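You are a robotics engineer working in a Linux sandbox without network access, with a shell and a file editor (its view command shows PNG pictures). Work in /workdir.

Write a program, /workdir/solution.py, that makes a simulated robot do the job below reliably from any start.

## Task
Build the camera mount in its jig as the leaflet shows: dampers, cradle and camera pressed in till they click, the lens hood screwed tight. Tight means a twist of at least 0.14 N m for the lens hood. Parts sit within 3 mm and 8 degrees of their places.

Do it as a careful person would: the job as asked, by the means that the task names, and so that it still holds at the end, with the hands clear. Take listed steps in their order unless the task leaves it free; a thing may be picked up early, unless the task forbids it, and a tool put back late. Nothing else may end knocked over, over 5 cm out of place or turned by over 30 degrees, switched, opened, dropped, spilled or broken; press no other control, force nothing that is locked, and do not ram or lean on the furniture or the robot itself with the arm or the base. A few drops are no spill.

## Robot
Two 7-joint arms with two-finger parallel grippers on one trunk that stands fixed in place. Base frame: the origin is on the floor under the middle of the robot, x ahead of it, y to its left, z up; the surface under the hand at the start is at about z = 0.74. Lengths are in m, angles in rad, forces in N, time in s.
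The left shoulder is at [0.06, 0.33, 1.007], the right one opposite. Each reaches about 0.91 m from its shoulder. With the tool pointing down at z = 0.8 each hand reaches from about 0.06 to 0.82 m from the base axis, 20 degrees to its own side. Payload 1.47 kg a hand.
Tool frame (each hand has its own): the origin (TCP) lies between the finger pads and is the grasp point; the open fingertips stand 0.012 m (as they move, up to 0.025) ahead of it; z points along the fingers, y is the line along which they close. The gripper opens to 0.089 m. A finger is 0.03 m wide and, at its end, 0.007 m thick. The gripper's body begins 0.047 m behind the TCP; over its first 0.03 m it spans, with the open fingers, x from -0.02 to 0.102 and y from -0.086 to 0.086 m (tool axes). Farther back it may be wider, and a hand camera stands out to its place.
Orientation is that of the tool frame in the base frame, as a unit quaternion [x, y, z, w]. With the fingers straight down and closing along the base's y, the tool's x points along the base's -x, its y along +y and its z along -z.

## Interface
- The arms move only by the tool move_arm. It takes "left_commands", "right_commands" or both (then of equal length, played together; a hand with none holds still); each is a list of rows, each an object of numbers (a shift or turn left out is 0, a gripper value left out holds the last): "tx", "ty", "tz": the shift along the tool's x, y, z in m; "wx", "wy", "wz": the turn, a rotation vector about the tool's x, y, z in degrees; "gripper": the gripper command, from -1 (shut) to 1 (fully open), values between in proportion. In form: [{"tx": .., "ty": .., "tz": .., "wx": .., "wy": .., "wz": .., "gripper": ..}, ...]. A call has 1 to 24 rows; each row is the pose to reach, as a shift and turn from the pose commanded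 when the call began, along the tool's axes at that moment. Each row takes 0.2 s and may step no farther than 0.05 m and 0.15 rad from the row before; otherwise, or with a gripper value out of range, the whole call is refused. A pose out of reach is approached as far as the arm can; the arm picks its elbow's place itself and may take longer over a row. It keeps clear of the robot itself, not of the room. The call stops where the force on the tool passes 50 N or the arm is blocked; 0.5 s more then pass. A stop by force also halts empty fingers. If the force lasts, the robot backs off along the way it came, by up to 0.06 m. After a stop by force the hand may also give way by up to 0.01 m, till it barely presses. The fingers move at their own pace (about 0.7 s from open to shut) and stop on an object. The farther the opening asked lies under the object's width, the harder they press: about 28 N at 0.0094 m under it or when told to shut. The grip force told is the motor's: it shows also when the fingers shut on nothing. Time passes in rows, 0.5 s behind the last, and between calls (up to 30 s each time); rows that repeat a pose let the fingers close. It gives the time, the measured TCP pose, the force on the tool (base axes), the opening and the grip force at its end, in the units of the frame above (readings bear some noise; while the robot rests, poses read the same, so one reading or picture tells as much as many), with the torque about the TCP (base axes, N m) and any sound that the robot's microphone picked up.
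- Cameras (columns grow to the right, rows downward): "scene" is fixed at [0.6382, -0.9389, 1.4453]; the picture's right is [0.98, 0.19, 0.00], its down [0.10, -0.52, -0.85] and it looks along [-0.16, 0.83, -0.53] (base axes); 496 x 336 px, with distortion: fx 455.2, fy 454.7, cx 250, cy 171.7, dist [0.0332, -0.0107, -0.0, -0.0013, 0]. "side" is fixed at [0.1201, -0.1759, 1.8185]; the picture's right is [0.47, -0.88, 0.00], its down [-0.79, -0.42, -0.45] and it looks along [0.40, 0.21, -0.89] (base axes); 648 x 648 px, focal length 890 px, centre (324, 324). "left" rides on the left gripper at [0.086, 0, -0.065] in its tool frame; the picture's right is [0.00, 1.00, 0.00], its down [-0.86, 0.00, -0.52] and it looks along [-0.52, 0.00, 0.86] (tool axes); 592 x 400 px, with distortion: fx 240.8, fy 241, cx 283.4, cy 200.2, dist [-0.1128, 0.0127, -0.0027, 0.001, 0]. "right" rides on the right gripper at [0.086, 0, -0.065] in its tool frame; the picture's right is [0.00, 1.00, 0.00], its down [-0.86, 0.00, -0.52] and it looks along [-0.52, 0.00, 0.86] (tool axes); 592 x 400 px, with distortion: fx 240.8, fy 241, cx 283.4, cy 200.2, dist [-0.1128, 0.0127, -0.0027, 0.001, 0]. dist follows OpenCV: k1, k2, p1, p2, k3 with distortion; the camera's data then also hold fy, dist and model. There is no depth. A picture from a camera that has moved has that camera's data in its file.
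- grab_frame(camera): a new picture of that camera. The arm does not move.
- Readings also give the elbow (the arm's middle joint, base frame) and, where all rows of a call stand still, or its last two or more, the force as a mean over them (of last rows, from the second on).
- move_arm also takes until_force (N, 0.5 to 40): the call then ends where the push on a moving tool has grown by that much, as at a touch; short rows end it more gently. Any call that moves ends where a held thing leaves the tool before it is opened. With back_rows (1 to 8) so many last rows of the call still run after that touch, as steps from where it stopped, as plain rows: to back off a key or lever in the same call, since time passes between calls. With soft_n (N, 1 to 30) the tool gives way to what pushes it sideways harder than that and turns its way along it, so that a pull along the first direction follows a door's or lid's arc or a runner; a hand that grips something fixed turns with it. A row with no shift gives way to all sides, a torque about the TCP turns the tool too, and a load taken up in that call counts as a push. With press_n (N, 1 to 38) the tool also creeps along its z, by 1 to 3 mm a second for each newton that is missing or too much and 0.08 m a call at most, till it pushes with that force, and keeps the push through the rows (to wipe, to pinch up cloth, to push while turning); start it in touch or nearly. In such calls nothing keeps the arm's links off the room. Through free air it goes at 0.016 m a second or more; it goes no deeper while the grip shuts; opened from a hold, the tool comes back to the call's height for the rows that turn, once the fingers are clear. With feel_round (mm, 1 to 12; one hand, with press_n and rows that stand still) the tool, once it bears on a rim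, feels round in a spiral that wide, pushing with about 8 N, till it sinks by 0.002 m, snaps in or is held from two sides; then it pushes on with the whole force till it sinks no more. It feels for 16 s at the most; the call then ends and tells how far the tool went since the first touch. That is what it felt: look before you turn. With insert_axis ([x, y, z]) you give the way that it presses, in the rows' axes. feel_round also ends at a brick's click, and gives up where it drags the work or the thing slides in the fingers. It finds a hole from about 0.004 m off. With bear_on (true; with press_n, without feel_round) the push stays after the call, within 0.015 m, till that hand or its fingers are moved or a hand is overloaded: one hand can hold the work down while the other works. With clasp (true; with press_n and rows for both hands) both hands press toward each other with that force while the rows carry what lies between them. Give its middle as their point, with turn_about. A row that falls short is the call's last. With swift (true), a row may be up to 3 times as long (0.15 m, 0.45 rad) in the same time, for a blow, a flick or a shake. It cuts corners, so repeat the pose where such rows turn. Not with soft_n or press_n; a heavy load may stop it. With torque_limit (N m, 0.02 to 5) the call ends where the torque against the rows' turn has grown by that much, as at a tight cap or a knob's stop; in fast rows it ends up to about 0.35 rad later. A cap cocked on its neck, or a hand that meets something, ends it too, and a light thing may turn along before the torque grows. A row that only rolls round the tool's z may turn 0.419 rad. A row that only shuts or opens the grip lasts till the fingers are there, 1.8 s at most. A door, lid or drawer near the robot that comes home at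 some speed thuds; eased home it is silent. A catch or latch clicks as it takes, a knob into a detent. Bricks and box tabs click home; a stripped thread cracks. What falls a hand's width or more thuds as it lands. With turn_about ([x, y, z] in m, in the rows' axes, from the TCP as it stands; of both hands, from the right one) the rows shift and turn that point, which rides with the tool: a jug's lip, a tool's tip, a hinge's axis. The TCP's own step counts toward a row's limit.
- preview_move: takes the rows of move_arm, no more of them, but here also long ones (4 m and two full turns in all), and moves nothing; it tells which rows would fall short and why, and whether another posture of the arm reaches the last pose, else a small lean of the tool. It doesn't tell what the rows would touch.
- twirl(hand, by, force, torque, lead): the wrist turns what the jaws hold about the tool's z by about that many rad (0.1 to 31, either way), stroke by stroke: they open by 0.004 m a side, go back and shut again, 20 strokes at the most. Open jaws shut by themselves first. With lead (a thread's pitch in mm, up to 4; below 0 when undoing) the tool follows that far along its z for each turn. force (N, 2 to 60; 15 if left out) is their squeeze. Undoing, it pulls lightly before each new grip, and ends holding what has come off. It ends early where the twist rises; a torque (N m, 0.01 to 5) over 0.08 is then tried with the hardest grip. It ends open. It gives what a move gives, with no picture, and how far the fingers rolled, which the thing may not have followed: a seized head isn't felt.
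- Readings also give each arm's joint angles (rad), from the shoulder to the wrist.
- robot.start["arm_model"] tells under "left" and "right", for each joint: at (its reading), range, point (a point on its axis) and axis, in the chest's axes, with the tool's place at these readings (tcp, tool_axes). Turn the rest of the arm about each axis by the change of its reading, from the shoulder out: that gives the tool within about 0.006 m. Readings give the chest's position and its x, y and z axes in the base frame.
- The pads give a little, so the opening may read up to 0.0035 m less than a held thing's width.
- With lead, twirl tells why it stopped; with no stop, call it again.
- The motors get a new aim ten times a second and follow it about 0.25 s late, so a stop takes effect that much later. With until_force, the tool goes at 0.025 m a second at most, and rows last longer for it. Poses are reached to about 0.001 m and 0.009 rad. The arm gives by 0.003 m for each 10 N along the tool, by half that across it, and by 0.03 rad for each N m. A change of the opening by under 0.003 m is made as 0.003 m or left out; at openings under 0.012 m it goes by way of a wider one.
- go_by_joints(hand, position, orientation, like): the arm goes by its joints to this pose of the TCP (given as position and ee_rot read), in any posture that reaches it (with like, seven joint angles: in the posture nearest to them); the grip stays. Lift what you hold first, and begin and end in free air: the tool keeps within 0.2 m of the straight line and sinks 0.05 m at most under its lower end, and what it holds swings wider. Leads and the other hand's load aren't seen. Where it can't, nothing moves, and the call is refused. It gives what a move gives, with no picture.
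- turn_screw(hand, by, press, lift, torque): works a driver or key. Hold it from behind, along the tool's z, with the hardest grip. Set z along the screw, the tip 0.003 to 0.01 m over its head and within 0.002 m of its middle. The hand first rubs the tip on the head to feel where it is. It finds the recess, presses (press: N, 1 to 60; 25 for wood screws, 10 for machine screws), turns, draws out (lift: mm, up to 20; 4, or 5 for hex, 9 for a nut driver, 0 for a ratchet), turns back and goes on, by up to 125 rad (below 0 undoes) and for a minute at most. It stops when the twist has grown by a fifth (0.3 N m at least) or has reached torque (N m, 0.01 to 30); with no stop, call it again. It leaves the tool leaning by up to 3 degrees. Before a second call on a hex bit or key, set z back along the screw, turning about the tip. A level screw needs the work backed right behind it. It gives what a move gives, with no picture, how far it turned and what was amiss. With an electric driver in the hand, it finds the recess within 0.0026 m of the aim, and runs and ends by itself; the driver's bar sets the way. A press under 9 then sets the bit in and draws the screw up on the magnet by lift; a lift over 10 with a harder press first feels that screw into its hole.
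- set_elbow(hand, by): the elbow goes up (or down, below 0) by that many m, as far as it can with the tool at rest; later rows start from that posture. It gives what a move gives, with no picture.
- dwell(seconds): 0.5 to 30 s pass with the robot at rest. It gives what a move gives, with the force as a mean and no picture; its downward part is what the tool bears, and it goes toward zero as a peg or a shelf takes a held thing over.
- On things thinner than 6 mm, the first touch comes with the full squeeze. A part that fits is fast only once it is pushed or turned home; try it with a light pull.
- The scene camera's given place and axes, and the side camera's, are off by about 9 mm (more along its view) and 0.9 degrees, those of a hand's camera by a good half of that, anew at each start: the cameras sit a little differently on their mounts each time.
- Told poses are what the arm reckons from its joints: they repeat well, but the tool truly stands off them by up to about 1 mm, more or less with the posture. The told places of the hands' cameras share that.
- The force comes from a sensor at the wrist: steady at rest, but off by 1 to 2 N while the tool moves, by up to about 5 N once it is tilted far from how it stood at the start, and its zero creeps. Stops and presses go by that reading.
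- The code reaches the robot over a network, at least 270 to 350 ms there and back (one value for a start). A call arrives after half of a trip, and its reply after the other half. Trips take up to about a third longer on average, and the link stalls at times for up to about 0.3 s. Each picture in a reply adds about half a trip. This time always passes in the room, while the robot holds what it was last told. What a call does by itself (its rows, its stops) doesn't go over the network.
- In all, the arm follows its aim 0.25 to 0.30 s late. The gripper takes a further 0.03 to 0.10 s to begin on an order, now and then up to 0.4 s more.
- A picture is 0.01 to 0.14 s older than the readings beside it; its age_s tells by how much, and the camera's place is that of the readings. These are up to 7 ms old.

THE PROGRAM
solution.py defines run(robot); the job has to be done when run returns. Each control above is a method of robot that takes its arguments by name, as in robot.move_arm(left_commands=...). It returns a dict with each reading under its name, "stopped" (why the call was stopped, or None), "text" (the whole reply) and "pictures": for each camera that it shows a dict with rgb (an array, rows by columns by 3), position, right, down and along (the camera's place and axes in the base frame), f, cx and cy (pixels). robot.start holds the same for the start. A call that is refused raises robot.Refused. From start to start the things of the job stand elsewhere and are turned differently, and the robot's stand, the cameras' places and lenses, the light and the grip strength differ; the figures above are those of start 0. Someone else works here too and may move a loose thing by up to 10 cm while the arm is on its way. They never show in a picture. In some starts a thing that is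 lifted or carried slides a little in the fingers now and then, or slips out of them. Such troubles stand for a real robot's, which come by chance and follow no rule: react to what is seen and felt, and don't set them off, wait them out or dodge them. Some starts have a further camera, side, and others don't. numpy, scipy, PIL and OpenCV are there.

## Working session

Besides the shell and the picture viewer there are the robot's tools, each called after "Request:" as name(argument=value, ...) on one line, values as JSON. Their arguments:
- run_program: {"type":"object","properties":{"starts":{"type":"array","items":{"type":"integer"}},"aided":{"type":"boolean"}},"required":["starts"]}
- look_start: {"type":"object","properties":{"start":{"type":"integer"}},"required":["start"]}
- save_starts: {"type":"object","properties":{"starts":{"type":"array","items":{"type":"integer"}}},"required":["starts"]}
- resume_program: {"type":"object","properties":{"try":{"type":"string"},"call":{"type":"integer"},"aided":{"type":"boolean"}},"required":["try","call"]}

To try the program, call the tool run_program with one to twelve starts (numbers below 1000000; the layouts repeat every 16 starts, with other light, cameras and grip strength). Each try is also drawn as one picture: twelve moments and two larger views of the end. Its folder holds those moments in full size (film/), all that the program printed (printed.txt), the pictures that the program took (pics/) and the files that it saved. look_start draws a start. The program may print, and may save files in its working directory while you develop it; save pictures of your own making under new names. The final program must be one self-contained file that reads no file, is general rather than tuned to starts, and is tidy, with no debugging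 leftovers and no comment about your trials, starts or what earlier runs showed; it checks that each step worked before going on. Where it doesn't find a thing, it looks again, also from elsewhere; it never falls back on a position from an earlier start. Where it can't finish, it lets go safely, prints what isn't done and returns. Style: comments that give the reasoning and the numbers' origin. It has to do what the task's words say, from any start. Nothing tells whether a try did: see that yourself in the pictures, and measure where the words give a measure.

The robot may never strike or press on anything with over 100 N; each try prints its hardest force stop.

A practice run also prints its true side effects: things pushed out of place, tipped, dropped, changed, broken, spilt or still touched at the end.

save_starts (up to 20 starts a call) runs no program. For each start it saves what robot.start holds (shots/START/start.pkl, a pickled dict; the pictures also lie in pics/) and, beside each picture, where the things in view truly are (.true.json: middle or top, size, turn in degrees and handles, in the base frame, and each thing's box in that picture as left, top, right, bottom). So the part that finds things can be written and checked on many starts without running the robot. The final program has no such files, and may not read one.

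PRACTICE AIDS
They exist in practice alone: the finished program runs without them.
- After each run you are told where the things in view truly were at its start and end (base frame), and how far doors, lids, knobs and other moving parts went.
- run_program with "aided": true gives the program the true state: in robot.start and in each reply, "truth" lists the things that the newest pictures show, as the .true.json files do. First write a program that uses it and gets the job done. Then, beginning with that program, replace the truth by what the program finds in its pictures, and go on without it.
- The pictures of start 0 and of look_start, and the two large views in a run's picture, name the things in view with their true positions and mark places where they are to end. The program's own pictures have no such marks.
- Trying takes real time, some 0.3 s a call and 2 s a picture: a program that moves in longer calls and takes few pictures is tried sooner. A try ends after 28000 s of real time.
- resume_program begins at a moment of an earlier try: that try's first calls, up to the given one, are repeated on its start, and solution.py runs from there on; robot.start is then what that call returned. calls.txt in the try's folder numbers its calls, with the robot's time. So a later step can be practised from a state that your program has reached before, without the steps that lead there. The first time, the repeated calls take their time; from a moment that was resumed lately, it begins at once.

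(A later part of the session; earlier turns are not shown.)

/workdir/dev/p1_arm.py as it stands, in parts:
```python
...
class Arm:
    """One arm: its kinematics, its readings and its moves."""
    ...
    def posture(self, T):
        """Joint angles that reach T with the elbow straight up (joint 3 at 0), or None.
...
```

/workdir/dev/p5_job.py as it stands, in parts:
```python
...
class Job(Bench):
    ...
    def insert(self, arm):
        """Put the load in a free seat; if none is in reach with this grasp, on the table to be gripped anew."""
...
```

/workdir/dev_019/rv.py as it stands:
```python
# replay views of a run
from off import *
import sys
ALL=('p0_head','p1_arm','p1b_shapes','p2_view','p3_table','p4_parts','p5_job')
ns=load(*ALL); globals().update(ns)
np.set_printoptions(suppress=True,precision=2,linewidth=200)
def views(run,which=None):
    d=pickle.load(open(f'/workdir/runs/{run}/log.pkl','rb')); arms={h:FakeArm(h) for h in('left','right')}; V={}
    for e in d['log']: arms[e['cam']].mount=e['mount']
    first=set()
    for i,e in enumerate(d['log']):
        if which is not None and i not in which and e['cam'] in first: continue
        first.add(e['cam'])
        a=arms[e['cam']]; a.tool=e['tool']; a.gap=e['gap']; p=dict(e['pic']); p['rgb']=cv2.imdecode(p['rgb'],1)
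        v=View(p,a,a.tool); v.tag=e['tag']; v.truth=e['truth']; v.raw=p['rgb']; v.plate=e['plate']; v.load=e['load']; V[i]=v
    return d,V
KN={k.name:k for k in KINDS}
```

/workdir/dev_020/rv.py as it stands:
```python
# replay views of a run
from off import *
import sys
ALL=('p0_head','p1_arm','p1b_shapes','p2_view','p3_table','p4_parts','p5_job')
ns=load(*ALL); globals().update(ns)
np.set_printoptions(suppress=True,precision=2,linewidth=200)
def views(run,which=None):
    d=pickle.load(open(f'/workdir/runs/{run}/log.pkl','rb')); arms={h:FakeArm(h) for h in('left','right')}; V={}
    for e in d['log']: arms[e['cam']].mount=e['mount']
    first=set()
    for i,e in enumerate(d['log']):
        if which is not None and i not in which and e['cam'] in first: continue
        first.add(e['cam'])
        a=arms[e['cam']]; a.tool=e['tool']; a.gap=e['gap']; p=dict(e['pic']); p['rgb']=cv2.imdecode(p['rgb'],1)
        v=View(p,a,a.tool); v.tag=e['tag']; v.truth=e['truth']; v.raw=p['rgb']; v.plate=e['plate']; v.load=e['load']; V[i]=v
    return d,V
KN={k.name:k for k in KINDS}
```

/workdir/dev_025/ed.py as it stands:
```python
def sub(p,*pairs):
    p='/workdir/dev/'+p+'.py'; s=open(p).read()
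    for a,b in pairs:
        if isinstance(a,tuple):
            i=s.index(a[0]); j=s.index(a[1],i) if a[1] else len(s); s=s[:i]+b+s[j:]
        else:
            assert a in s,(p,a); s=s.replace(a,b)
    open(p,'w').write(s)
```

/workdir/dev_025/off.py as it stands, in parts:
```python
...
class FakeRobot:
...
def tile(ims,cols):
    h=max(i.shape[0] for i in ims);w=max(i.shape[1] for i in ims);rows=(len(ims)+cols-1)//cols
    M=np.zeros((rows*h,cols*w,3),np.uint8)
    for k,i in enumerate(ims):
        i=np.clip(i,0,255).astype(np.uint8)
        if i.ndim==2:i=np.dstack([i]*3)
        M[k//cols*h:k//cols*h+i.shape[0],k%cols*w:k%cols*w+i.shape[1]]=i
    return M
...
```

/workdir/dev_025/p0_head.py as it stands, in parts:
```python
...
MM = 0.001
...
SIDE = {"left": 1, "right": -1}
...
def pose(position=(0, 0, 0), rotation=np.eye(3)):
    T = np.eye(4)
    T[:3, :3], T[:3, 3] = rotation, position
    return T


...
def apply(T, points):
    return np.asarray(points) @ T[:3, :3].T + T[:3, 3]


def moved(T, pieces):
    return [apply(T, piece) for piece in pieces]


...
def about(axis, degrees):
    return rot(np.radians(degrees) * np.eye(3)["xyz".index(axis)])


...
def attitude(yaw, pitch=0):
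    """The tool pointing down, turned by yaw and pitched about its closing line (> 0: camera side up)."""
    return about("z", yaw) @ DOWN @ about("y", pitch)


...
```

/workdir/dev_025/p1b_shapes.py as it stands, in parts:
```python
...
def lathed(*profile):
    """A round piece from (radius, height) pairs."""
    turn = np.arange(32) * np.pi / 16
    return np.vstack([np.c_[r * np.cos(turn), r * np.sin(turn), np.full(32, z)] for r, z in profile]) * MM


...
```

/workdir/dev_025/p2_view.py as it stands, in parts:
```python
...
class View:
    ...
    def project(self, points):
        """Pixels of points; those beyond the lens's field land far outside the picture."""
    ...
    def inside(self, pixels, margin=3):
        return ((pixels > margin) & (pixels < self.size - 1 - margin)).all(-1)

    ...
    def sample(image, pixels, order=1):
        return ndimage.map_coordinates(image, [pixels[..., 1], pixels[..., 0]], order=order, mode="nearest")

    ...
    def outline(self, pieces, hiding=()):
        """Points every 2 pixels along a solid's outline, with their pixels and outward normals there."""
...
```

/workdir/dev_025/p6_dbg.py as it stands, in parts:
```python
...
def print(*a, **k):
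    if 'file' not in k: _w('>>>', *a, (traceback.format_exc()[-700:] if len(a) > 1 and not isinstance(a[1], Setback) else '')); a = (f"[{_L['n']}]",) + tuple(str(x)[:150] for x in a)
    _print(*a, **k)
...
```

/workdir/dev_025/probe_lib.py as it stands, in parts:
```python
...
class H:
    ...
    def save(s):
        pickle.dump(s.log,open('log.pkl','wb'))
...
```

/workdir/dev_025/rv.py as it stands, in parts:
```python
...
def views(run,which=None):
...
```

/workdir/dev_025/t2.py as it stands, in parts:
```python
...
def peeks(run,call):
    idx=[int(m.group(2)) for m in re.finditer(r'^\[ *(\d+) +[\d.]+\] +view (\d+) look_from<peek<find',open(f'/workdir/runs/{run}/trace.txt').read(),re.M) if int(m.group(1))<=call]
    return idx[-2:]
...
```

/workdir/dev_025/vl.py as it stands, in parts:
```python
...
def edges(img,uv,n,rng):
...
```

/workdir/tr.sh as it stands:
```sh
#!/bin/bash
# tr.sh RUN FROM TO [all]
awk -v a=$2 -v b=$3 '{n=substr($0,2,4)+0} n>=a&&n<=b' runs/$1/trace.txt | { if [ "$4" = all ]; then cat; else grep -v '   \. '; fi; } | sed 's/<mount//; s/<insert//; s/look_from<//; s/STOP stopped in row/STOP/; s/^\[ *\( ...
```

View /tmp/a.png

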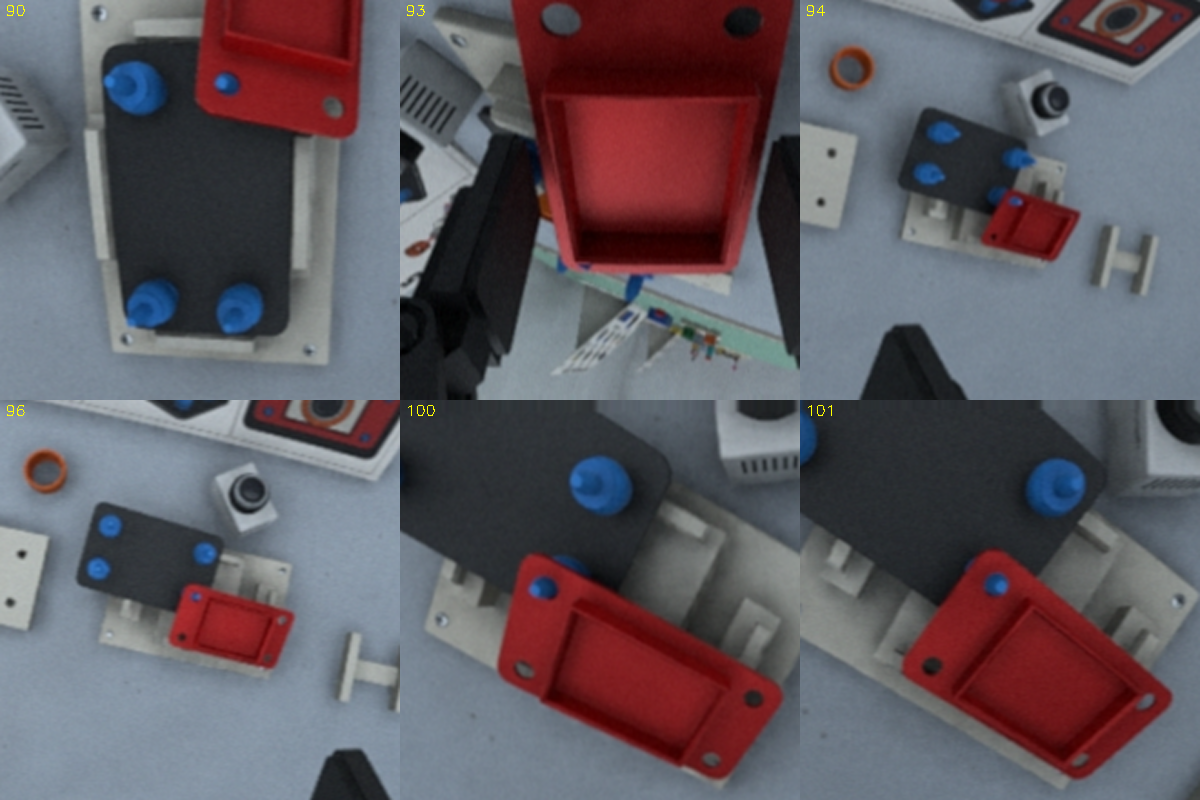

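```bash
cd /workdir; grep -E "FOUND|PICK|>>>|SETDOWN" runs/026_start313/trace.txt | sed -n '8,30p' | cut -c1-140; echo; grep -E "FOUND|PICK|>>>|SETDOWN" runs/026_start314/trace.txt | sed -n '8,20p' | cut -c1-140; for s in 313 314; do grep "view.*find" runs/026_start$s/trace.txt | tail -4 | cut -c1-60; done;  for s in 307 310; do grep "view.*find" runs/026_start$s/trace.txt | tail -4 | cut -c1-60; grep STOCK runs/026_start$s/trace.txt | tail -2 | cut -c1-220; done
```

```text
[ 130  270.4] PICK left damper grasp 10 pass cost 11.7 roll 31 lean 12
[ 162  346.1] >>> Setback: the right arm was stopped (test drop damper) 
[ 188  395.9] FOUND damper at [506.7  16.8 751.1] tilt 90.0 ERR [-0.3  0.8  2.1] truetilt 88
[ 195  413.8] PICK left damper grasp 7 pass cost 6.7 roll -5 lean 0
[ 204  438.5] >>> Setback: the fingers met something on the way to the damper 
[ 213  456.1] FOUND damper at [ 568.1 -100.5  750.8] tilt 90.0 ERR [1.1 0.5 1.8] truetilt 90
[ 213  456.1] >>> Setback: no hand can get at the damper 
[ 222  478.2] FOUND damper at [686.2  86.9 761.8] tilt 0.0 ERR [ 0.2 -0.1  1.8] truetilt 0
[ 226  486.5] PICK left damper grasp 0 fit cost 3.4 roll 5 lean 0
[ 258  536.7] FOUND damper at [470.7  97.5 761.7] tilt 0.0 ERR [-0.3  0.5  1.7] truetilt 0
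[ 258  536.7] PICK left damper grasp 0 fit cost 3.4 roll -2 lean 0
[ 292  591.6] FOUND damper at [506.8  16.7 751.2] tilt 90.0 ERR [-0.2  0.7  2.2] truetilt 88
[ 299  611.3] PICK left damper grasp 7 pass cost 11.9 roll -5 lean 0
[ 309  638.4] >>> Setback: the fingers met something on the way to the damper 
[ 318  655.8] FOUND damper at [ 568.3 -100.8  750.5] tilt 90.0 ERR [1.3 0.2 1.5] truetilt 90
[ 318  655.8] >>> Setback: no hand can get at the damper 
[ 328  682.0] FOUND damper at [506.8  16.7 750.5] tilt 90.0 ERR [-0.2  0.7  1.5] truetilt 88
[ 328  682.0] >>> Setback: no hand can get at the damper 
[ 335  702.1] FOUND damper at [ 568.5 -100.8  750.8] tilt 90.0 ERR [1.5 0.2 1.8] truetilt 90
[ 335  702.1] >>> Setback: no hand can get at the damper 
[ 344  723.8] FOUND damper at [507.1  16.6 749.9] tilt 90.0 ERR [0.1 0.6 0.9] truetilt 88
[ 344  723.8] >>> Setback: no hand can get at the damper 
[ 351  743.9] FOUND damper at [ 568.6 -100.6  749.9] tilt 90.0 ERR [1.6 0.4 0.9] truetilt 90

[ 126  246.4] >>> Setback: the left arm was stopped (test drop damper) 
[ 149  288.9] FOUND damper at [438.4   6.6 760.9] tilt 0.0 ERR [-0.6 -0.4  0.9] truetilt 0
[ 153  296.3] PICK left damper grasp 0 fit cost 4.0 roll 3 lean 0
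[ 183  344.9] FOUND damper at [512.   51.2 750. ] tilt 90.0 ERR [ 0.  -0.8  1. ] truetilt 90
[ 183  344.9] >>> Setback: no hand can get at the damper 
[ 191  364.2] FOUND damper at [483.1 -80.4 761.2] tilt 0.0 ERR [ 0.1 -0.4  1.2] truetilt 0
[ 195  371.4] PICK right damper grasp 0 fit cost 3.6 roll -2 lean 0
[ 233  438.8] FOUND damper at [511.8  51.3 749.9] tilt 90.0 ERR [-0.2 -0.7  0.9] truetilt 90
[ 233  438.8] >>> Setback: no hand can get at the damper 
[ 238  451.1] FOUND damper at [511.9  51.5 750. ] tilt 90.0 ERR [-0.1 -0.5  1. ] truetilt 90
[ 238  451.1] >>> Setback: no hand can get at the damper 
[ 243  461.7] FOUND damper at [512.1  51.3 750.4] tilt 90.0 ERR [ 0.1 -0.7  1.4] truetilt 90
[ 243  461.7] >>> Setback: no hand can get at the damper 
[ 378  816.9]    view 100 look_from<peek<find<mount
[ 380  819.6]    view 101 look_from<peek<find<mount
[ 386  838.6]    view 102 look_from<peek<find<mount
[ 388  841.1]    view 103 look_from<peek<find<mount
[ 302  587.0]    view 96 look_from<peek<find<mount
[ 304  589.6]    view 97 look_from<peek<find<mount
[ 307  598.2]    view 98 look_from<peek<find<mount
[ 309  600.7]    view 99 look_from<peek<find<mount
[ 645 1206.3]    view 196 look_from<peek<find<mount
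[ 647 1208.6]    view 197 look_from<peek<find<mount
[ 665 1248.5]    view 204 look_from<peek<find<mount
[ 667 1250.9]    view 205 look_from<peek<find<mount
[ 663 1241.8] STOCK level 740.6 {'damper': [], 'cradle': [], 'camera': [[685.0, -100.0, 774.0]], 'lens hood': [[678.0, -268.0, 753.0]]}
[ 684 1287.8] STOCK level 740.6 {'damper': [], 'cradle': [], 'camera': [], 'lens hood': [[675.0, -269.0, 751.0]]}
[ 445  824.1]    view 129 look_from<peek<find<mount
[ 447  826.6]    view 130 look_from<peek<find<mount
[ 498  919.6]    view 143 look_from<peek<find<mount
[ 500  922.1]    view 144 look_from<peek<find<mount
[ 663 1235.1] STOCK level 740.5 {'damper': [], 'cradle': [], 'camera': [], 'lens hood': [[660.0, 245.0, 753.0]]}
[ 680 1267.3] STOCK level 740.5 {'damper': [], 'cradle': [], 'camera': [], 'lens hood': [[659.0, 245.0, 755.0]]}
```

```bash
cd /workdir/dev; cat > /tmp/v2.py <<'E'
import sys; sys.path.insert(0,'/workdir/dev')
from rv import *
ims=[]
for run,i,c,half in eval(sys.argv[1]):
    d,V=views(run,[i]); v=V[i]; u=v.project(np.array(c))
    im=cv2.resize(cv2.getRectSubPix(v.raw,(2*half,2*half),tuple(map(float,u))),(330,330),interpolation=cv2.INTER_CUBIC)
    cv2.putText(im,f'{run[-3:]}:{i}',(5,15),0,.5,(255,255,0)); ims.append(im)
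save(tile(ims,4))
E
python3 /tmp/v2.py "[('026_start313',100,(.507,.016,.75),60),('026_start313',101,(.507,.016,.75),60),('026_start313',102,(.567,-.101,.75),90),('026_start314',98,(.512,.052,.75),60),('026_start307',204,(.706,-.123,.76),70),('026_start307',205,(.706,-.123,.76),70),('026_start310',208,(.699,-.058,.76),35),('026_start310',206,(.699,-.058,.76),35)]"
```

```text
(no output)
```

View /tmp/a.png

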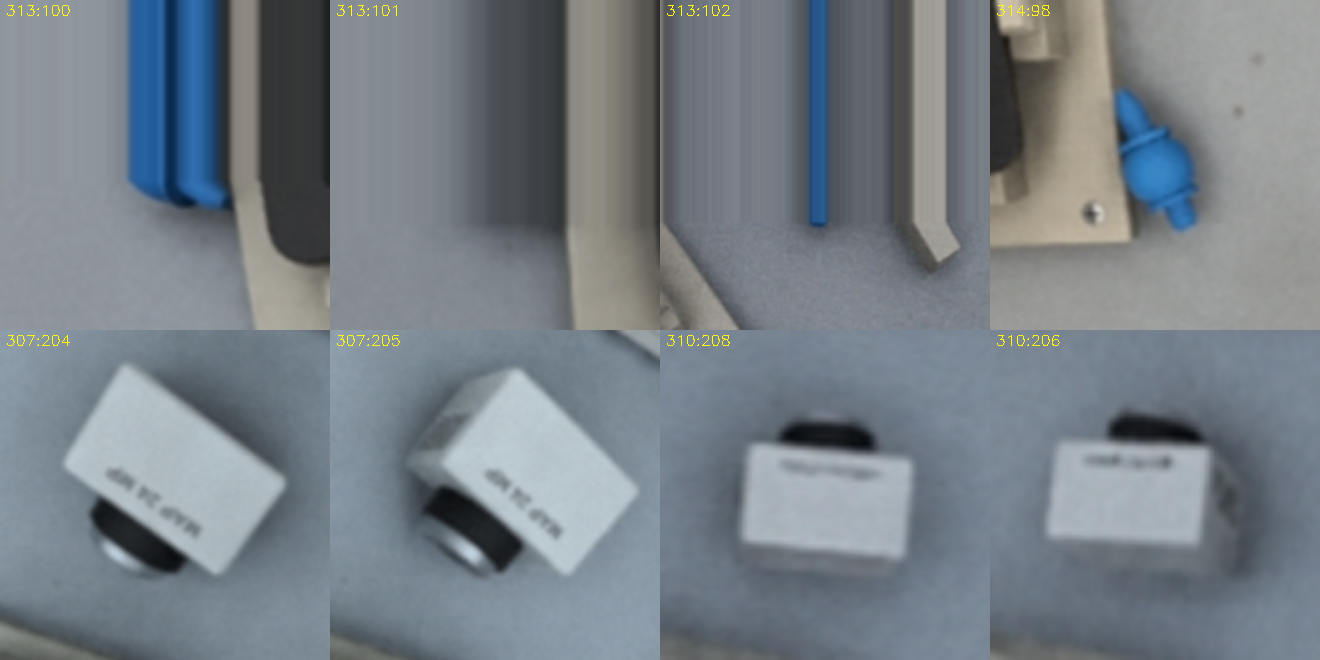

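```bash
cd /workdir; W=170 ./tr.sh 026_start313 195 204 all | sed 's/_srows<//' | cut -c1-170;  W=170 ./tr.sh 026_start313 307 309 all | sed 's/_srows<//' | cut -c1-170; cd dev; grep "view.*find\|view.*sight" ../runs/026_start313/trace.txt | awk -F'[][ ]+' '$2>=186 && $2<=214' | cut -c1-60
```

```text
195 view 57 peek<inspect
195 fit remeasure share 1.00 moved [0.1 -0.6 -0.7] turn [-0. 0. -0.] plate at [581.2 40. 766.2] tilt 0.0 ERR [1.2 -0. 0.2] truetilt 0 yaw 0.2
195 PICK left damper grasp 7 pass cost 6.7 roll -5 lean 0
196 . r line<travel<park<use<close_in<pick<moun p[491.1 -290.1 976.5] F[-0.3 0.1 -0.9] Tz0.0 g88.8 q3 0.58 q7 0.61 
197 . r line<travel<park<use<close_in<pick<moun p[422.3 -659.8 1079.9] F[-0.5 0.2 0.3] Tz0.0 g88.8 q3 0.04 q7 -0.04 
198 . r by_joints<park<use<close_in<pick p[420.6 -659.8 1079.4] F[-0.9 -0.1 -0.1] Tz0.01 g88.8 q3 0.04 q7 -0.04 
199 . l line<travel<close_in<pick p[461.2 326. 951.3] F[-0.5 0.3 0.1] Tz0.0 g88.8 q3 0.35 q7 -0.10 
200 . l line<travel<close_in<pick p[499.6 24.2 834.6] F[0. 0.7 0.4] Tz0.0 g88.8 q3 0.61 q7 0.14 
201 . l grip<close_in<pick p[499.2 24. 834.7] F[-0.5 0.3 0.1] Tz0.0 g29.5 q3 0.61 q7 0.13 
202 view 58 sight<close_in<pick
202 fit sight share 0.91 moved [0.6 -0.2 -0. ] turn [-0. -0. -0.3] damper at [507.3 16.6 751.1] tilt 90.0 ERR [0.3 0.6 2.1] truetilt 88
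203 . l line<settle<close_in<pick p[497.8 24.4 827.2] F[-0.1 0.3 0.2] Tz0.01 g29.5 q3 0.59 q7 0.15 
204 . l nudge<feel<close_in<pick p[497.5 24.2 772.7] F[-0.2 0.7 0.8] Tz0.0 g29.5 q3 0.53 q7 0.20 STOP 23 (left hand): the force on the tool changed by as much as w
204 >>> Setback: the fingers met something on the way to the damper 
307 . l line<settle<close_in<pick p[498.7 25.1 827.9] F[-0.5 0.2 0. ] Tz0.02 g29.5 q3 0.59 q7 0.14 
308 . l line<settle<close_in<pick p[497.3 24.4 826.7] F[-0.5 0. 0.1] Tz0.01 g29.5 q3 0.59 q7 0.14 
309 . l nudge<feel<close_in<pick p[498.1 24.1 772.9] F[-0.9 0.3 0.6] Tz0.03 g29.5 q3 0.53 q7 0.19 STOP 23 (left hand): the force on the tool changed by as much as 
309 >>> Setback: the fingers met something on the way to the damper 
[ 186  393.4]    view 54 look_from<peek<find<mount
[ 188  395.9]    view 55 look_from<peek<find<mount
[ 202  431.0]    view 58 sight<close_in<pick<mount
[ 211  453.6]    view 59 look_from<peek<find<mount
[ 213  456.1]    view 60 look_from<peek<find<mount
```

```bash
cd /workdir/dev; python3 /tmp/v2.py "[('026_start313',54,(.507,.016,.75),60),('026_start313',55,(.507,.016,.75),60),('026_start313',58,(.507,.016,.75),130),('026_start313',59,(.567,-.101,.75),70)]"
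```

```text
(no output)
```

View /tmp/a.png

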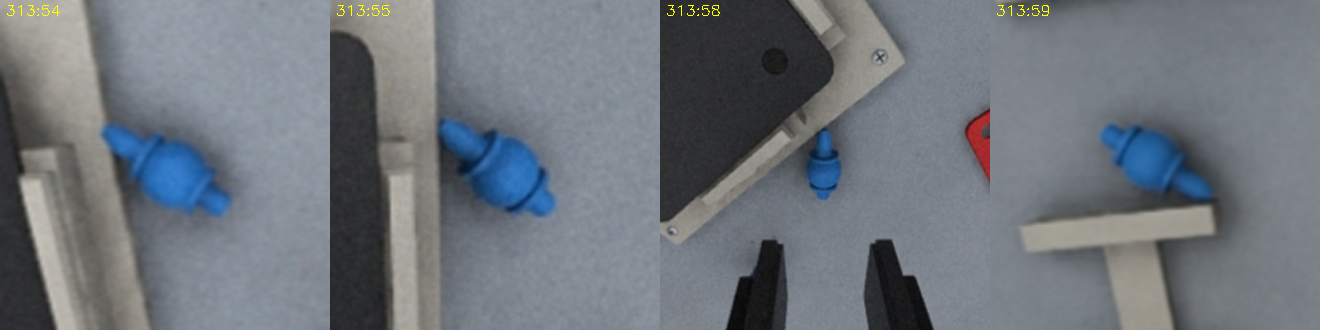

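```bash
cd /workdir/dev; cat > /tmp/j.py <<'E'
import sys; sys.path.insert(0,'/workdir/dev')
from rv import *
d,V=views('026_start313',range(6,16)); P=d['plate']; ims=[]
xs,ys=np.meshgrid(np.arange(-100,100,.33),np.arange(-80,80,.33))
for z in (-20,-19,2):
    acc=[]
    for i in range(6,16):
        v=V[i]; px=v.project(apply(P,np.dstack([xs,ys,np.full_like(xs,z)])*MM))
        im=np.dstack([v.sample(v.raw[...,c].astype(float)/v.arm.table_colour[c]*140,px) for c in range(3)]); bad=~v.inside(px)|v.sample(v.hand,px,0)
        im[bad]=np.nan; acc.append(im)
    im=np.nan_to_num(np.nanmedian(acc,0)).clip(0,255).astype(np.uint8)
    for t in range(-100,100,10):
        im[:6,int((t+100)/.33)]=255
        if abs(t)<80: im[int((t+80)/.33),:6]=255
    w=np.log((im[...,0]+1.)/(im[...,2]+1.))
    if z<0:
        m=ndimage.binary_fill_holes(w>0.09); print(z,'x',xs[0][m.mean(0)>.3][[0,-1]],'y',ys[:,0][m.mean(1)>.3][[0,-1]])
    if z!=-19: ims.append(im)
save(tile(ims,2))
E
python3 /tmp/j.py 2>&1 | grep -v Warn
```

```text
-20 x [-85.48  85.13] y [-57.89  58.6 ]
-19 x [-85.15  84.8 ] y [-57.89  58.27]
```

View /tmp/a.png

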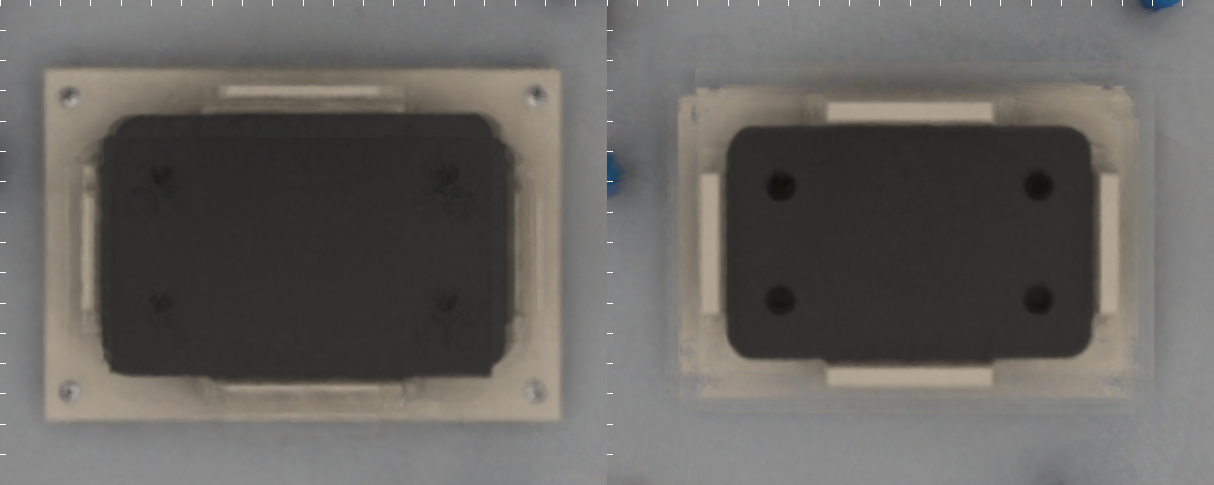

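```bash
cd /workdir; grep -h "PRESSED lens" runs/02[1356]_start*/trace.txt | awk '{for(i=1;i<=NF;i++) if($i=="False"||$i=="True") print $(i+1)}' | sort -n | tr '\n' ' '; echo; echo remeasure; grep -H "fit remeasure share 0\.[0-7]" runs/02[1356]_start*/trace.txt | sed 's/runs.//; s/.trace.txt//; s/moved.*//; s/  */ /g; s/fit remeasure share//' | tr '\n' ';' | cut -c1-2500; cd dev; for r in 025_start231 025_start296 025_start300; do sed "s/026_start313/$r/" /tmp/j.py > /tmp/j2.py; python3 /tmp/j2.py 2>&1 | grep "^-20"; done
```

```text
-4.8 -2.9 -2.4 -2.3 -2.2 -2.0 -2.0 -1.9 -1.7 -1.7 -1.7 -1.6 -1.6 -1.5 -1.4 -1.4 -1.4 -1.3 -1.3 -1.3 -1.2 -1.2 -1.2 -1.1 -1.1 -1.0 -1.0 -1.0 -0.9 -0.8 -0.7 -0.7 -0.5 -0.5 -0.5 -0.4 -0.4 -0.4 -0.3 0.1 3.0 
remeasure
023_start243:[ 280 487.0]  0.74 ;025_start292:[ 258 494.8]  0.54 ;025_start292:[ 262 502.3]  0.46 ;025_start292:[ 266 511.0]  0.55 ;026_start306:[ 90 177.6]  0.79 ;026_start306:[ 203 373.2]  0.78 ;026_start306:[ 319 579.8]  0.59 ;026_start306:[ 323 587.5]  0.65 ;026_start306:[ 344 622.5]  0.69 ;026_start306:[ 348 628.7]  0.76 ;026_start306:[ 390 711.5]  0.59 ;026_start306:[ 394 716.9]  0.57 ;026_start306:[ 398 723.4]  0.64 ;026_start306:[ 437 796.9]  0.74 ;026_start306:[ 512 932.8]  0.78 ;026_start307:[ 383 692.3]  0.61 ;026_start307:[ 387 698.6]  0.67 ;026_start307:[ 391 704.0]  0.65 ;026_start310:[ 403 751.3]  0.42 ;026_start310:[ 407 757.1]  0.41 ;026_start310:[ 411 763.5]  0.45 ;026_start310:[ 455 846.8]  0.31 ;026_start310:[ 459 853.4]  0.37 ;026_start310:[ 463 860.7]  0.26 ;026_start314:[ 226 420.5]  0.76 ;026_start319:[ 347 658.1]  0.79 ;026_start319:[ 384 727.3]  0.03 ;026_start319:[ 388 734.3]  0.05 ;026_start319:[ 393 741.6]  0.07 ;
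-20 x [-84.82  85.13] y [-58.55  57.94]
-20 x [-85.15  85.79] y [-57.56  58.93]
-20 x [-85.81  85.13] y [-58.55  58.27]
```

```bash
cd /workdir/dev; grep "view.*find\|view.*sight\|view.*see_load" ../runs/026_start306/trace.txt | awk -F'[][ ]+' '$2>=510 && $2<=585' | cut -c1-60 | tr '\n' ';'; python3 /tmp/v2.py "[('026_start306',161,(.508,.023,.75),45),('026_start306',162,(.508,.023,.75),45),('026_start306',149,(.528,-.048,.75),45),('026_start306',150,(.528,-.048,.75),45)]"
```

```text
[ 514  936.0]    view 150 look_from<peek<find<mount;[ 516  938.4]    view 151 look_from<peek<find<mount;[ 528  965.5]    view 154 sight<close_in<pick<mount;[ 531  972.9]    view 155 sight<close_in<pick<mount;[ 557 1021.4]    view 162 look_from<peek<find<mount;[ 559 1024.7]    view 163 look_from<peek<find<mount;[ 567 1038.2]    view 166 sight<close_in<pick<mount;[ 571 1046.9]    view 167 sight<close_in<pick<mount;[ 578 1057.2]    view 168 see_load<insert<mount;[ 580 1059.4]    view 169 see_load<insert<mount;
```

```bash
cd /workdir/dev; python3 /tmp/v2.py "[('026_start306',162,(.508,.023,.75),45),('026_start306',163,(.508,.023,.75),45),('026_start306',151,(.528,-.048,.75),45),('026_start306',150,(.528,-.048,.75),45)]"
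```

```text
(no output)
```

View /tmp/a.png

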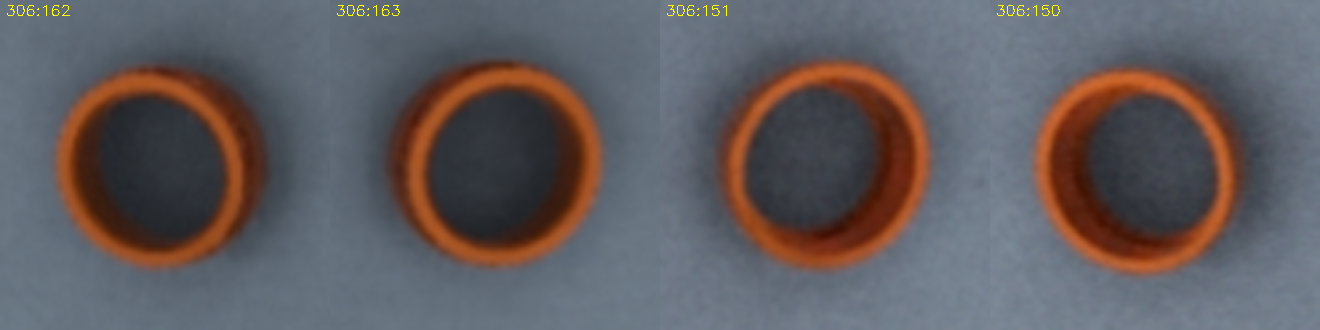

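```bash
cd /workdir/dev; cat t10.py | head -30; cat > t14.py <<'E'
from rv import *
import re,glob
out=[]
for f in sorted(glob.glob('/workdir/runs/02[12356]_start*/trace.txt')):
    run=f.split('/')[3]; last=[]; ev=[]
    for l in open(f):
        m=re.search(r'view (\d+) look_from<peek<find',l)
        if m: last=(last+[int(m.group(1))])[-2:]
        if 'FOUND lens' in l: ev.append((last,np.array(l.split(' at [')[1].split(']')[0].split(),float)*MM,l.split('truetilt')[-1].strip()[:4]))
    if not ev: continue
    d,V=views(run,[i for e in ev for i in e[0]])
    for idx,p,tt in ev:
        r=[]
        for i in idx:
            v=V[i]; _,px,n=v.outline(moved(pose(p),[lathed((16.2,9))]),v.fingers)
            off,sl=v.edges('dark',px,n,3)
            r.append(np.mean(off)*np.linalg.norm(v.eye-p)/v.focal[0]/MM)
        out.append((round(16.2+np.mean(r),2),tt,run))
out.sort(); print([o for o in out[:6]]); print([o[0] for o in out[6:]])
E
python3 t14.py
```

```text
# re-measure all FOUND events offline
from rv import *
import re,time
TN={"damper": "rubber damper", "cradle": "camera cradle", "camera": "mapping camera", "lens hood": "lens hood"}
res={}
for run in sys.argv[1:]:
    txt=open(f'/workdir/runs/{run}/trace.txt').read().split('\n'); last=None; ev=[]
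    for l in txt:
        m=re.search(r' view (\d+) ',l)
        if m: last=int(m.group(1))
        m=re.search(r'FOUND (.*?) at \[(.*?)\] tilt (\S+)',l)
        if m: ev.append((m.group(1),np.array(m.group(2).split(),float)*1e-3,last,float(m.group(3))))
    ev=ev[:9]
    d,V=views(run,[i for e in ev for i in (e[2]-1,e[2])])
    for name,p,i,tilt in ev:
        k=KN[name]; vs=[V[i-1],V[i]]
        pts=sorted(sightings(k,vs,d['level'],moved(d['leaflet'],LEAFLET)),key=lambda q:np.linalg.norm(q[:2]-p[:2]))
        pt=pts[0] if pts and np.linalg.norm(pts[0][:2]-p[:2])<.03 else p+UP*k.patch*MM
        t0=time.time(); P=measure(k,vs,pt,d['level']); dt=time.time()-t0
        T=[t for t in V[i].truth if t['name']==TN[name]]
        if P is None or not T: print(run,name,i,'NONE',P is None); continue
        t=min(T,key=lambda t:np.linalg.norm(np.array(t['centre'])-P[:3,3])); e=(P[:3,3]-t['centre'])*1e3; et=angle(P[:3,2],UP)-t['tilt']
        res.setdefault(name,[]).append(np.r_[e,et,dt])
        if np.abs(e).max()>2.2 or abs(et)>3 or t['tilt'] not in(0,90): print(run,name,i,e,round(et,1),t['tilt'],'old tilt',tilt)
for n,r in res.items(): r=np.array(r); print(n,len(r),r.mean(0),r.std(0))
[(np.float64(16.28), '180', '026_start306'), (np.float64(17.27), '0', '022_start3'), (np.float64(17.3), '0', '022_start3'), (np.float64(17.31), '0', '022_start3'), (np.float64(17.33), '0', '021_start4'), (np.float64(17.34), '0', '026_start318')]
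[np.float64(17.36), np.float64(17.36), np.float64(17.36), np.float64(17.37), np.float64(17.38), np.float64(17.39), np.float64(17.39), np.float64(17.4), np.float64(17.4), np.float64(17.41), np.float64(17.41), np.float64(17.42), np.float64(17.42), np.float64(17.42), np.float64(17.42), np.float64(17.42), np.float64(17.44), np.float64(17.44), np.float64(17.44), np.float64(17.45), np.float64(17.45), np.float64(17.45), np.float64(17.46), np.float64(17.46), np.float64(17.46), np.float64(17.48), np.float64(17.48), np.float64(17.48), np.float64(17.48), np.float64(17.48), np.float64(17.48), np.float64(17.49), np.float64(17.49), np.float64(17.49), np.float64(17.49), np.float64(17.5), np.float64(17.5), np.float64(17.5), np.float64(17.51), np.float64(17.51), np.float64(17.51), np.float64(17.51), np.float64(17.52), np.float64(17.52), np.float64(17.52), np.float64(17.52), np.float64(17.53), np.float64(17.53), np.float64(17.53), np.float64(17.53), np.float64(17.53), np.float64(17.53), np.float64(17.54), np.float64(17.54), np.float64(17.54), np.float64(17.54), np.float64(17.54), np.float64(17.55), np.float64(17.55), np.float64(17.55), np.float64(17.55), np.float64(17.58), np.float64(17.59), np.float64(17.6)]
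```

```bash
cd /workdir/dev; cat > /tmp/h.py <<'E'
import sys; sys.path.insert(0,'/workdir/dev')
from rv import *
A={n:Arm(FakeRobot(0),n) for n in SIDE}
for x in (.38,.44,.5):
  for z in (.95,1.05):
    for heading in (0,15,-15):
        taker,giver=A['right'],A['left']
        taking=pose((x,0,z),attitude(-taker.side*90+heading,-90))
        out=[taker.posture(taking),taker.posture(taking@pose((0,0,-.14)))]
        for s in (90,-90): out.append(giver.posture(taking@pose((0,0,.04),about('x',180)@about('z',s))))
        print(x,z,heading,[None if q is None else np.round(q[[1,3,4,5,6]],1).tolist() for q in out])
print(taking[:3,:3],(taking@pose((0,0,.04),about('x',180)@about('z',90)))[:3,:3])
E
python3 /tmp/h.py; cd ..; for f in runs/02[1356]_start*/trace.txt; do grep -c "fingers rolled" $f; done | sort -n | uniq -c
```

```text
0.38 0.95 0 [None, [0.1, 2.6, 1.4, 1.7, 0.4], None, None]
0.38 0.95 15 [[0.2, 2.4, 1.5, 1.6, 0.5], [0.3, 2.3, 1.2, 1.8, 0.5], None, None]
0.38 0.95 -15 [None, None, [0.3, 2.4, 1.4, 1.6, -1.1], [0.3, 2.4, 1.4, 1.6, 2.1]]
0.38 1.05 0 [None, [-0.2, 2.6, 1.4, 1.7, 0.7], [-0.2, 2.6, 1.7, 1.5, -0.8], [-0.2, 2.6, 1.7, 1.5, 2.3]]
0.38 1.05 15 [[-0.0, 2.4, 1.5, 1.6, 0.8], [0.1, 2.3, 1.3, 1.9, 0.7], None, None]
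0.38 1.05 -15 [None, None, [0.0, 2.4, 1.5, 1.7, -0.8], [0.0, 2.4, 1.5, 1.7, 2.3]]
0.44 0.95 0 [None, [0.2, 2.4, 1.4, 1.6, 0.5], [0.2, 2.4, 1.7, 1.5, -1.1], [0.2, 2.4, 1.7, 1.5, 2.1]]
0.44 0.95 15 [[0.4, 2.2, 1.5, 1.6, 0.6], [0.5, 2.0, 1.3, 1.8, 0.6], None, None]
0.44 0.95 -15 [None, None, [0.4, 2.2, 1.4, 1.7, -1.0], [0.4, 2.2, 1.4, 1.7, 2.1]]
0.44 1.05 0 [None, [-0.0, 2.4, 1.4, 1.7, 0.7], [-0.0, 2.4, 1.7, 1.5, -0.8], [-0.0, 2.4, 1.7, 1.5, 2.3]]
0.44 1.05 15 [[0.2, 2.2, 1.5, 1.6, 0.8], [0.3, 2.0, 1.3, 1.9, 0.8], None, None]
0.44 1.05 -15 [None, None, [0.2, 2.2, 1.5, 1.7, -0.8], [0.2, 2.2, 1.5, 1.7, 2.4]]
0.5 0.95 0 [None, [0.4, 2.2, 1.5, 1.6, 0.6], [0.4, 2.2, 1.7, 1.5, -1.0], [0.4, 2.2, 1.7, 1.5, 2.1]]
0.5 0.95 15 [[0.5, 1.9, 1.5, 1.6, 0.7], [0.6, 1.8, 1.3, 1.8, 0.7], None, None]
0.5 0.95 -15 [None, None, [0.5, 1.9, 1.4, 1.7, -0.9], [0.5, 1.9, 1.4, 1.7, 2.2]]
0.5 1.05 0 [None, [0.1, 2.2, 1.5, 1.7, 0.8], [0.1, 2.2, 1.6, 1.5, -0.8], [0.1, 2.2, 1.6, 1.5, 2.4]]
0.5 1.05 15 [[0.3, 2.0, 1.5, 1.6, 0.9], [0.4, 1.8, 1.3, 1.9, 0.9], None, None]
0.5 1.05 -15 [None, [-0.2, 2.6, 1.7, 1.5, 0.7], [0.4, 1.9, 1.5, 1.7, -0.7], [0.4, 1.9, 1.5, 1.7, 2.4]]
[[-0.   -0.97  0.26]
 [-0.    0.26  0.97]
 [-1.    0.   -0.  ]] [[ 0.97  0.   -0.26]
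 [-0.26  0.   -0.97]
 [-0.    1.    0.  ]]
      7 0
      1 4
     40 8
```

```bash
cd /workdir; grep -h "fit drift" runs/02[1356]_start*/trace.txt | grep -o "share [0-9.]*" | cut -c7-9 | sort | uniq -c | tr '\n' ';'; echo; grep -H "fit drift share 0\.[0-5]" runs/02[1356]_start*/trace.txt | cut -c1-75; echo; grep -h "fit sight.*camera" runs/02[1356]_start*/trace.txt | grep -o "share [0-9.]*" | cut -c7-9 | sort | uniq -c | tr '\n' ';'; echo; grep -h "fit sight.*hood" runs/02[1356]_start*/trace.txt | grep -o "share [0-9.]*" | cut -c7-9 | sort | uniq -c | tr '\n' ';'
```

```text
      4 0.0;      3 0.7;     50 0.8;    106 0.9;    106 1.0;
runs/026_start311/trace.txt:[ 178  319.2]   fit drift share 0.00 moved [0. 
runs/026_start319/trace.txt:[ 408  765.1]   fit drift share 0.00 moved [0. 
runs/026_start319/trace.txt:[ 432  820.1]   fit drift share 0.00 moved [0. 
runs/026_start319/trace.txt:[ 444  853.7]   fit drift share 0.00 moved [0. 

      4 0.0;      4 0.4;     23 0.5;     18 0.6;     13 0.7;     42 0.8;      6 0.9;
      1 0.0;      1 0.5;      1 0.6;      1 0.7;     19 0.8;    165 0.9;
```

```bash
cd /workdir; grep -h "fit sight share 0\.[0-5]" runs/0[12][0-9]_start*/trace.txt | sed 's/.*share \([0-9.]*\).*\] \([a-z ]*\) at .*ERR \(\[.*\]\).*/\2 \1 \3/; s/  */ /g' | grep -v "^\[" | sort | awk '$0!~/camera 0.5[3-9]/' | tr '\n' ';' | cut -c1-2200
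```

```text
camera 0.00 [ 50.5 -68.2 1.1];camera 0.00 [-40. -74.2 0.8];camera 0.02 [-6.8 73. 0.6];camera 0.03 [ 4.6 -87.6 2.7];camera 0.03 [-6.8 51.5 1. ];camera 0.03 [43.4 27.8 0.9];camera 0.06 [ -5.9 -53.3 0.8];camera 0.42 [ 0.2 -0.3 1.3];camera 0.47 [1. 0.5 0.5];camera 0.48 [ 0.8 -1.8 0.9];camera 0.48 [1.2 0.3 0. ];camera 0.49 [1.5 0.8 1.4];camera 0.50 [1.5 0.1 1.2];camera 0.51 [-0.2 -0.4 -0. ];camera 0.52 [ 0. -0.2 1.6];camera 0.52 [ 1.6 -0.6 0.7];camera 0.52 [-1.2 -0.1 1.9];camera 0.52 [0.3 1. 1.1];cradle 0.00 [57.5 77.8 -0.1];cradle 0.48 [-2.5 4.5 -4.4];cradle 0.55 [-1.3 1.5 -4.4];damper 0.00 [ 55.3 -20.3 0.9];damper 0.00 [ 66.3 -45.7 0.8];damper 0.27 [1.1 5.3 2.8];damper 0.55 [-0.1 7.6 2.8];lens hood 0.00 [ 40.9 -32.4 1.4];lens hood 0.00 [-31. 93.4 0.5];lens hood 0.00 [-58. -71.5 0.1];lens hood 0.44 [-0.2 0.1 2.8];lens hood 0.46 [ 0.5 -0.4 1.1];lens hood 0.58 [ 3.6 -0.4 3.9];
```

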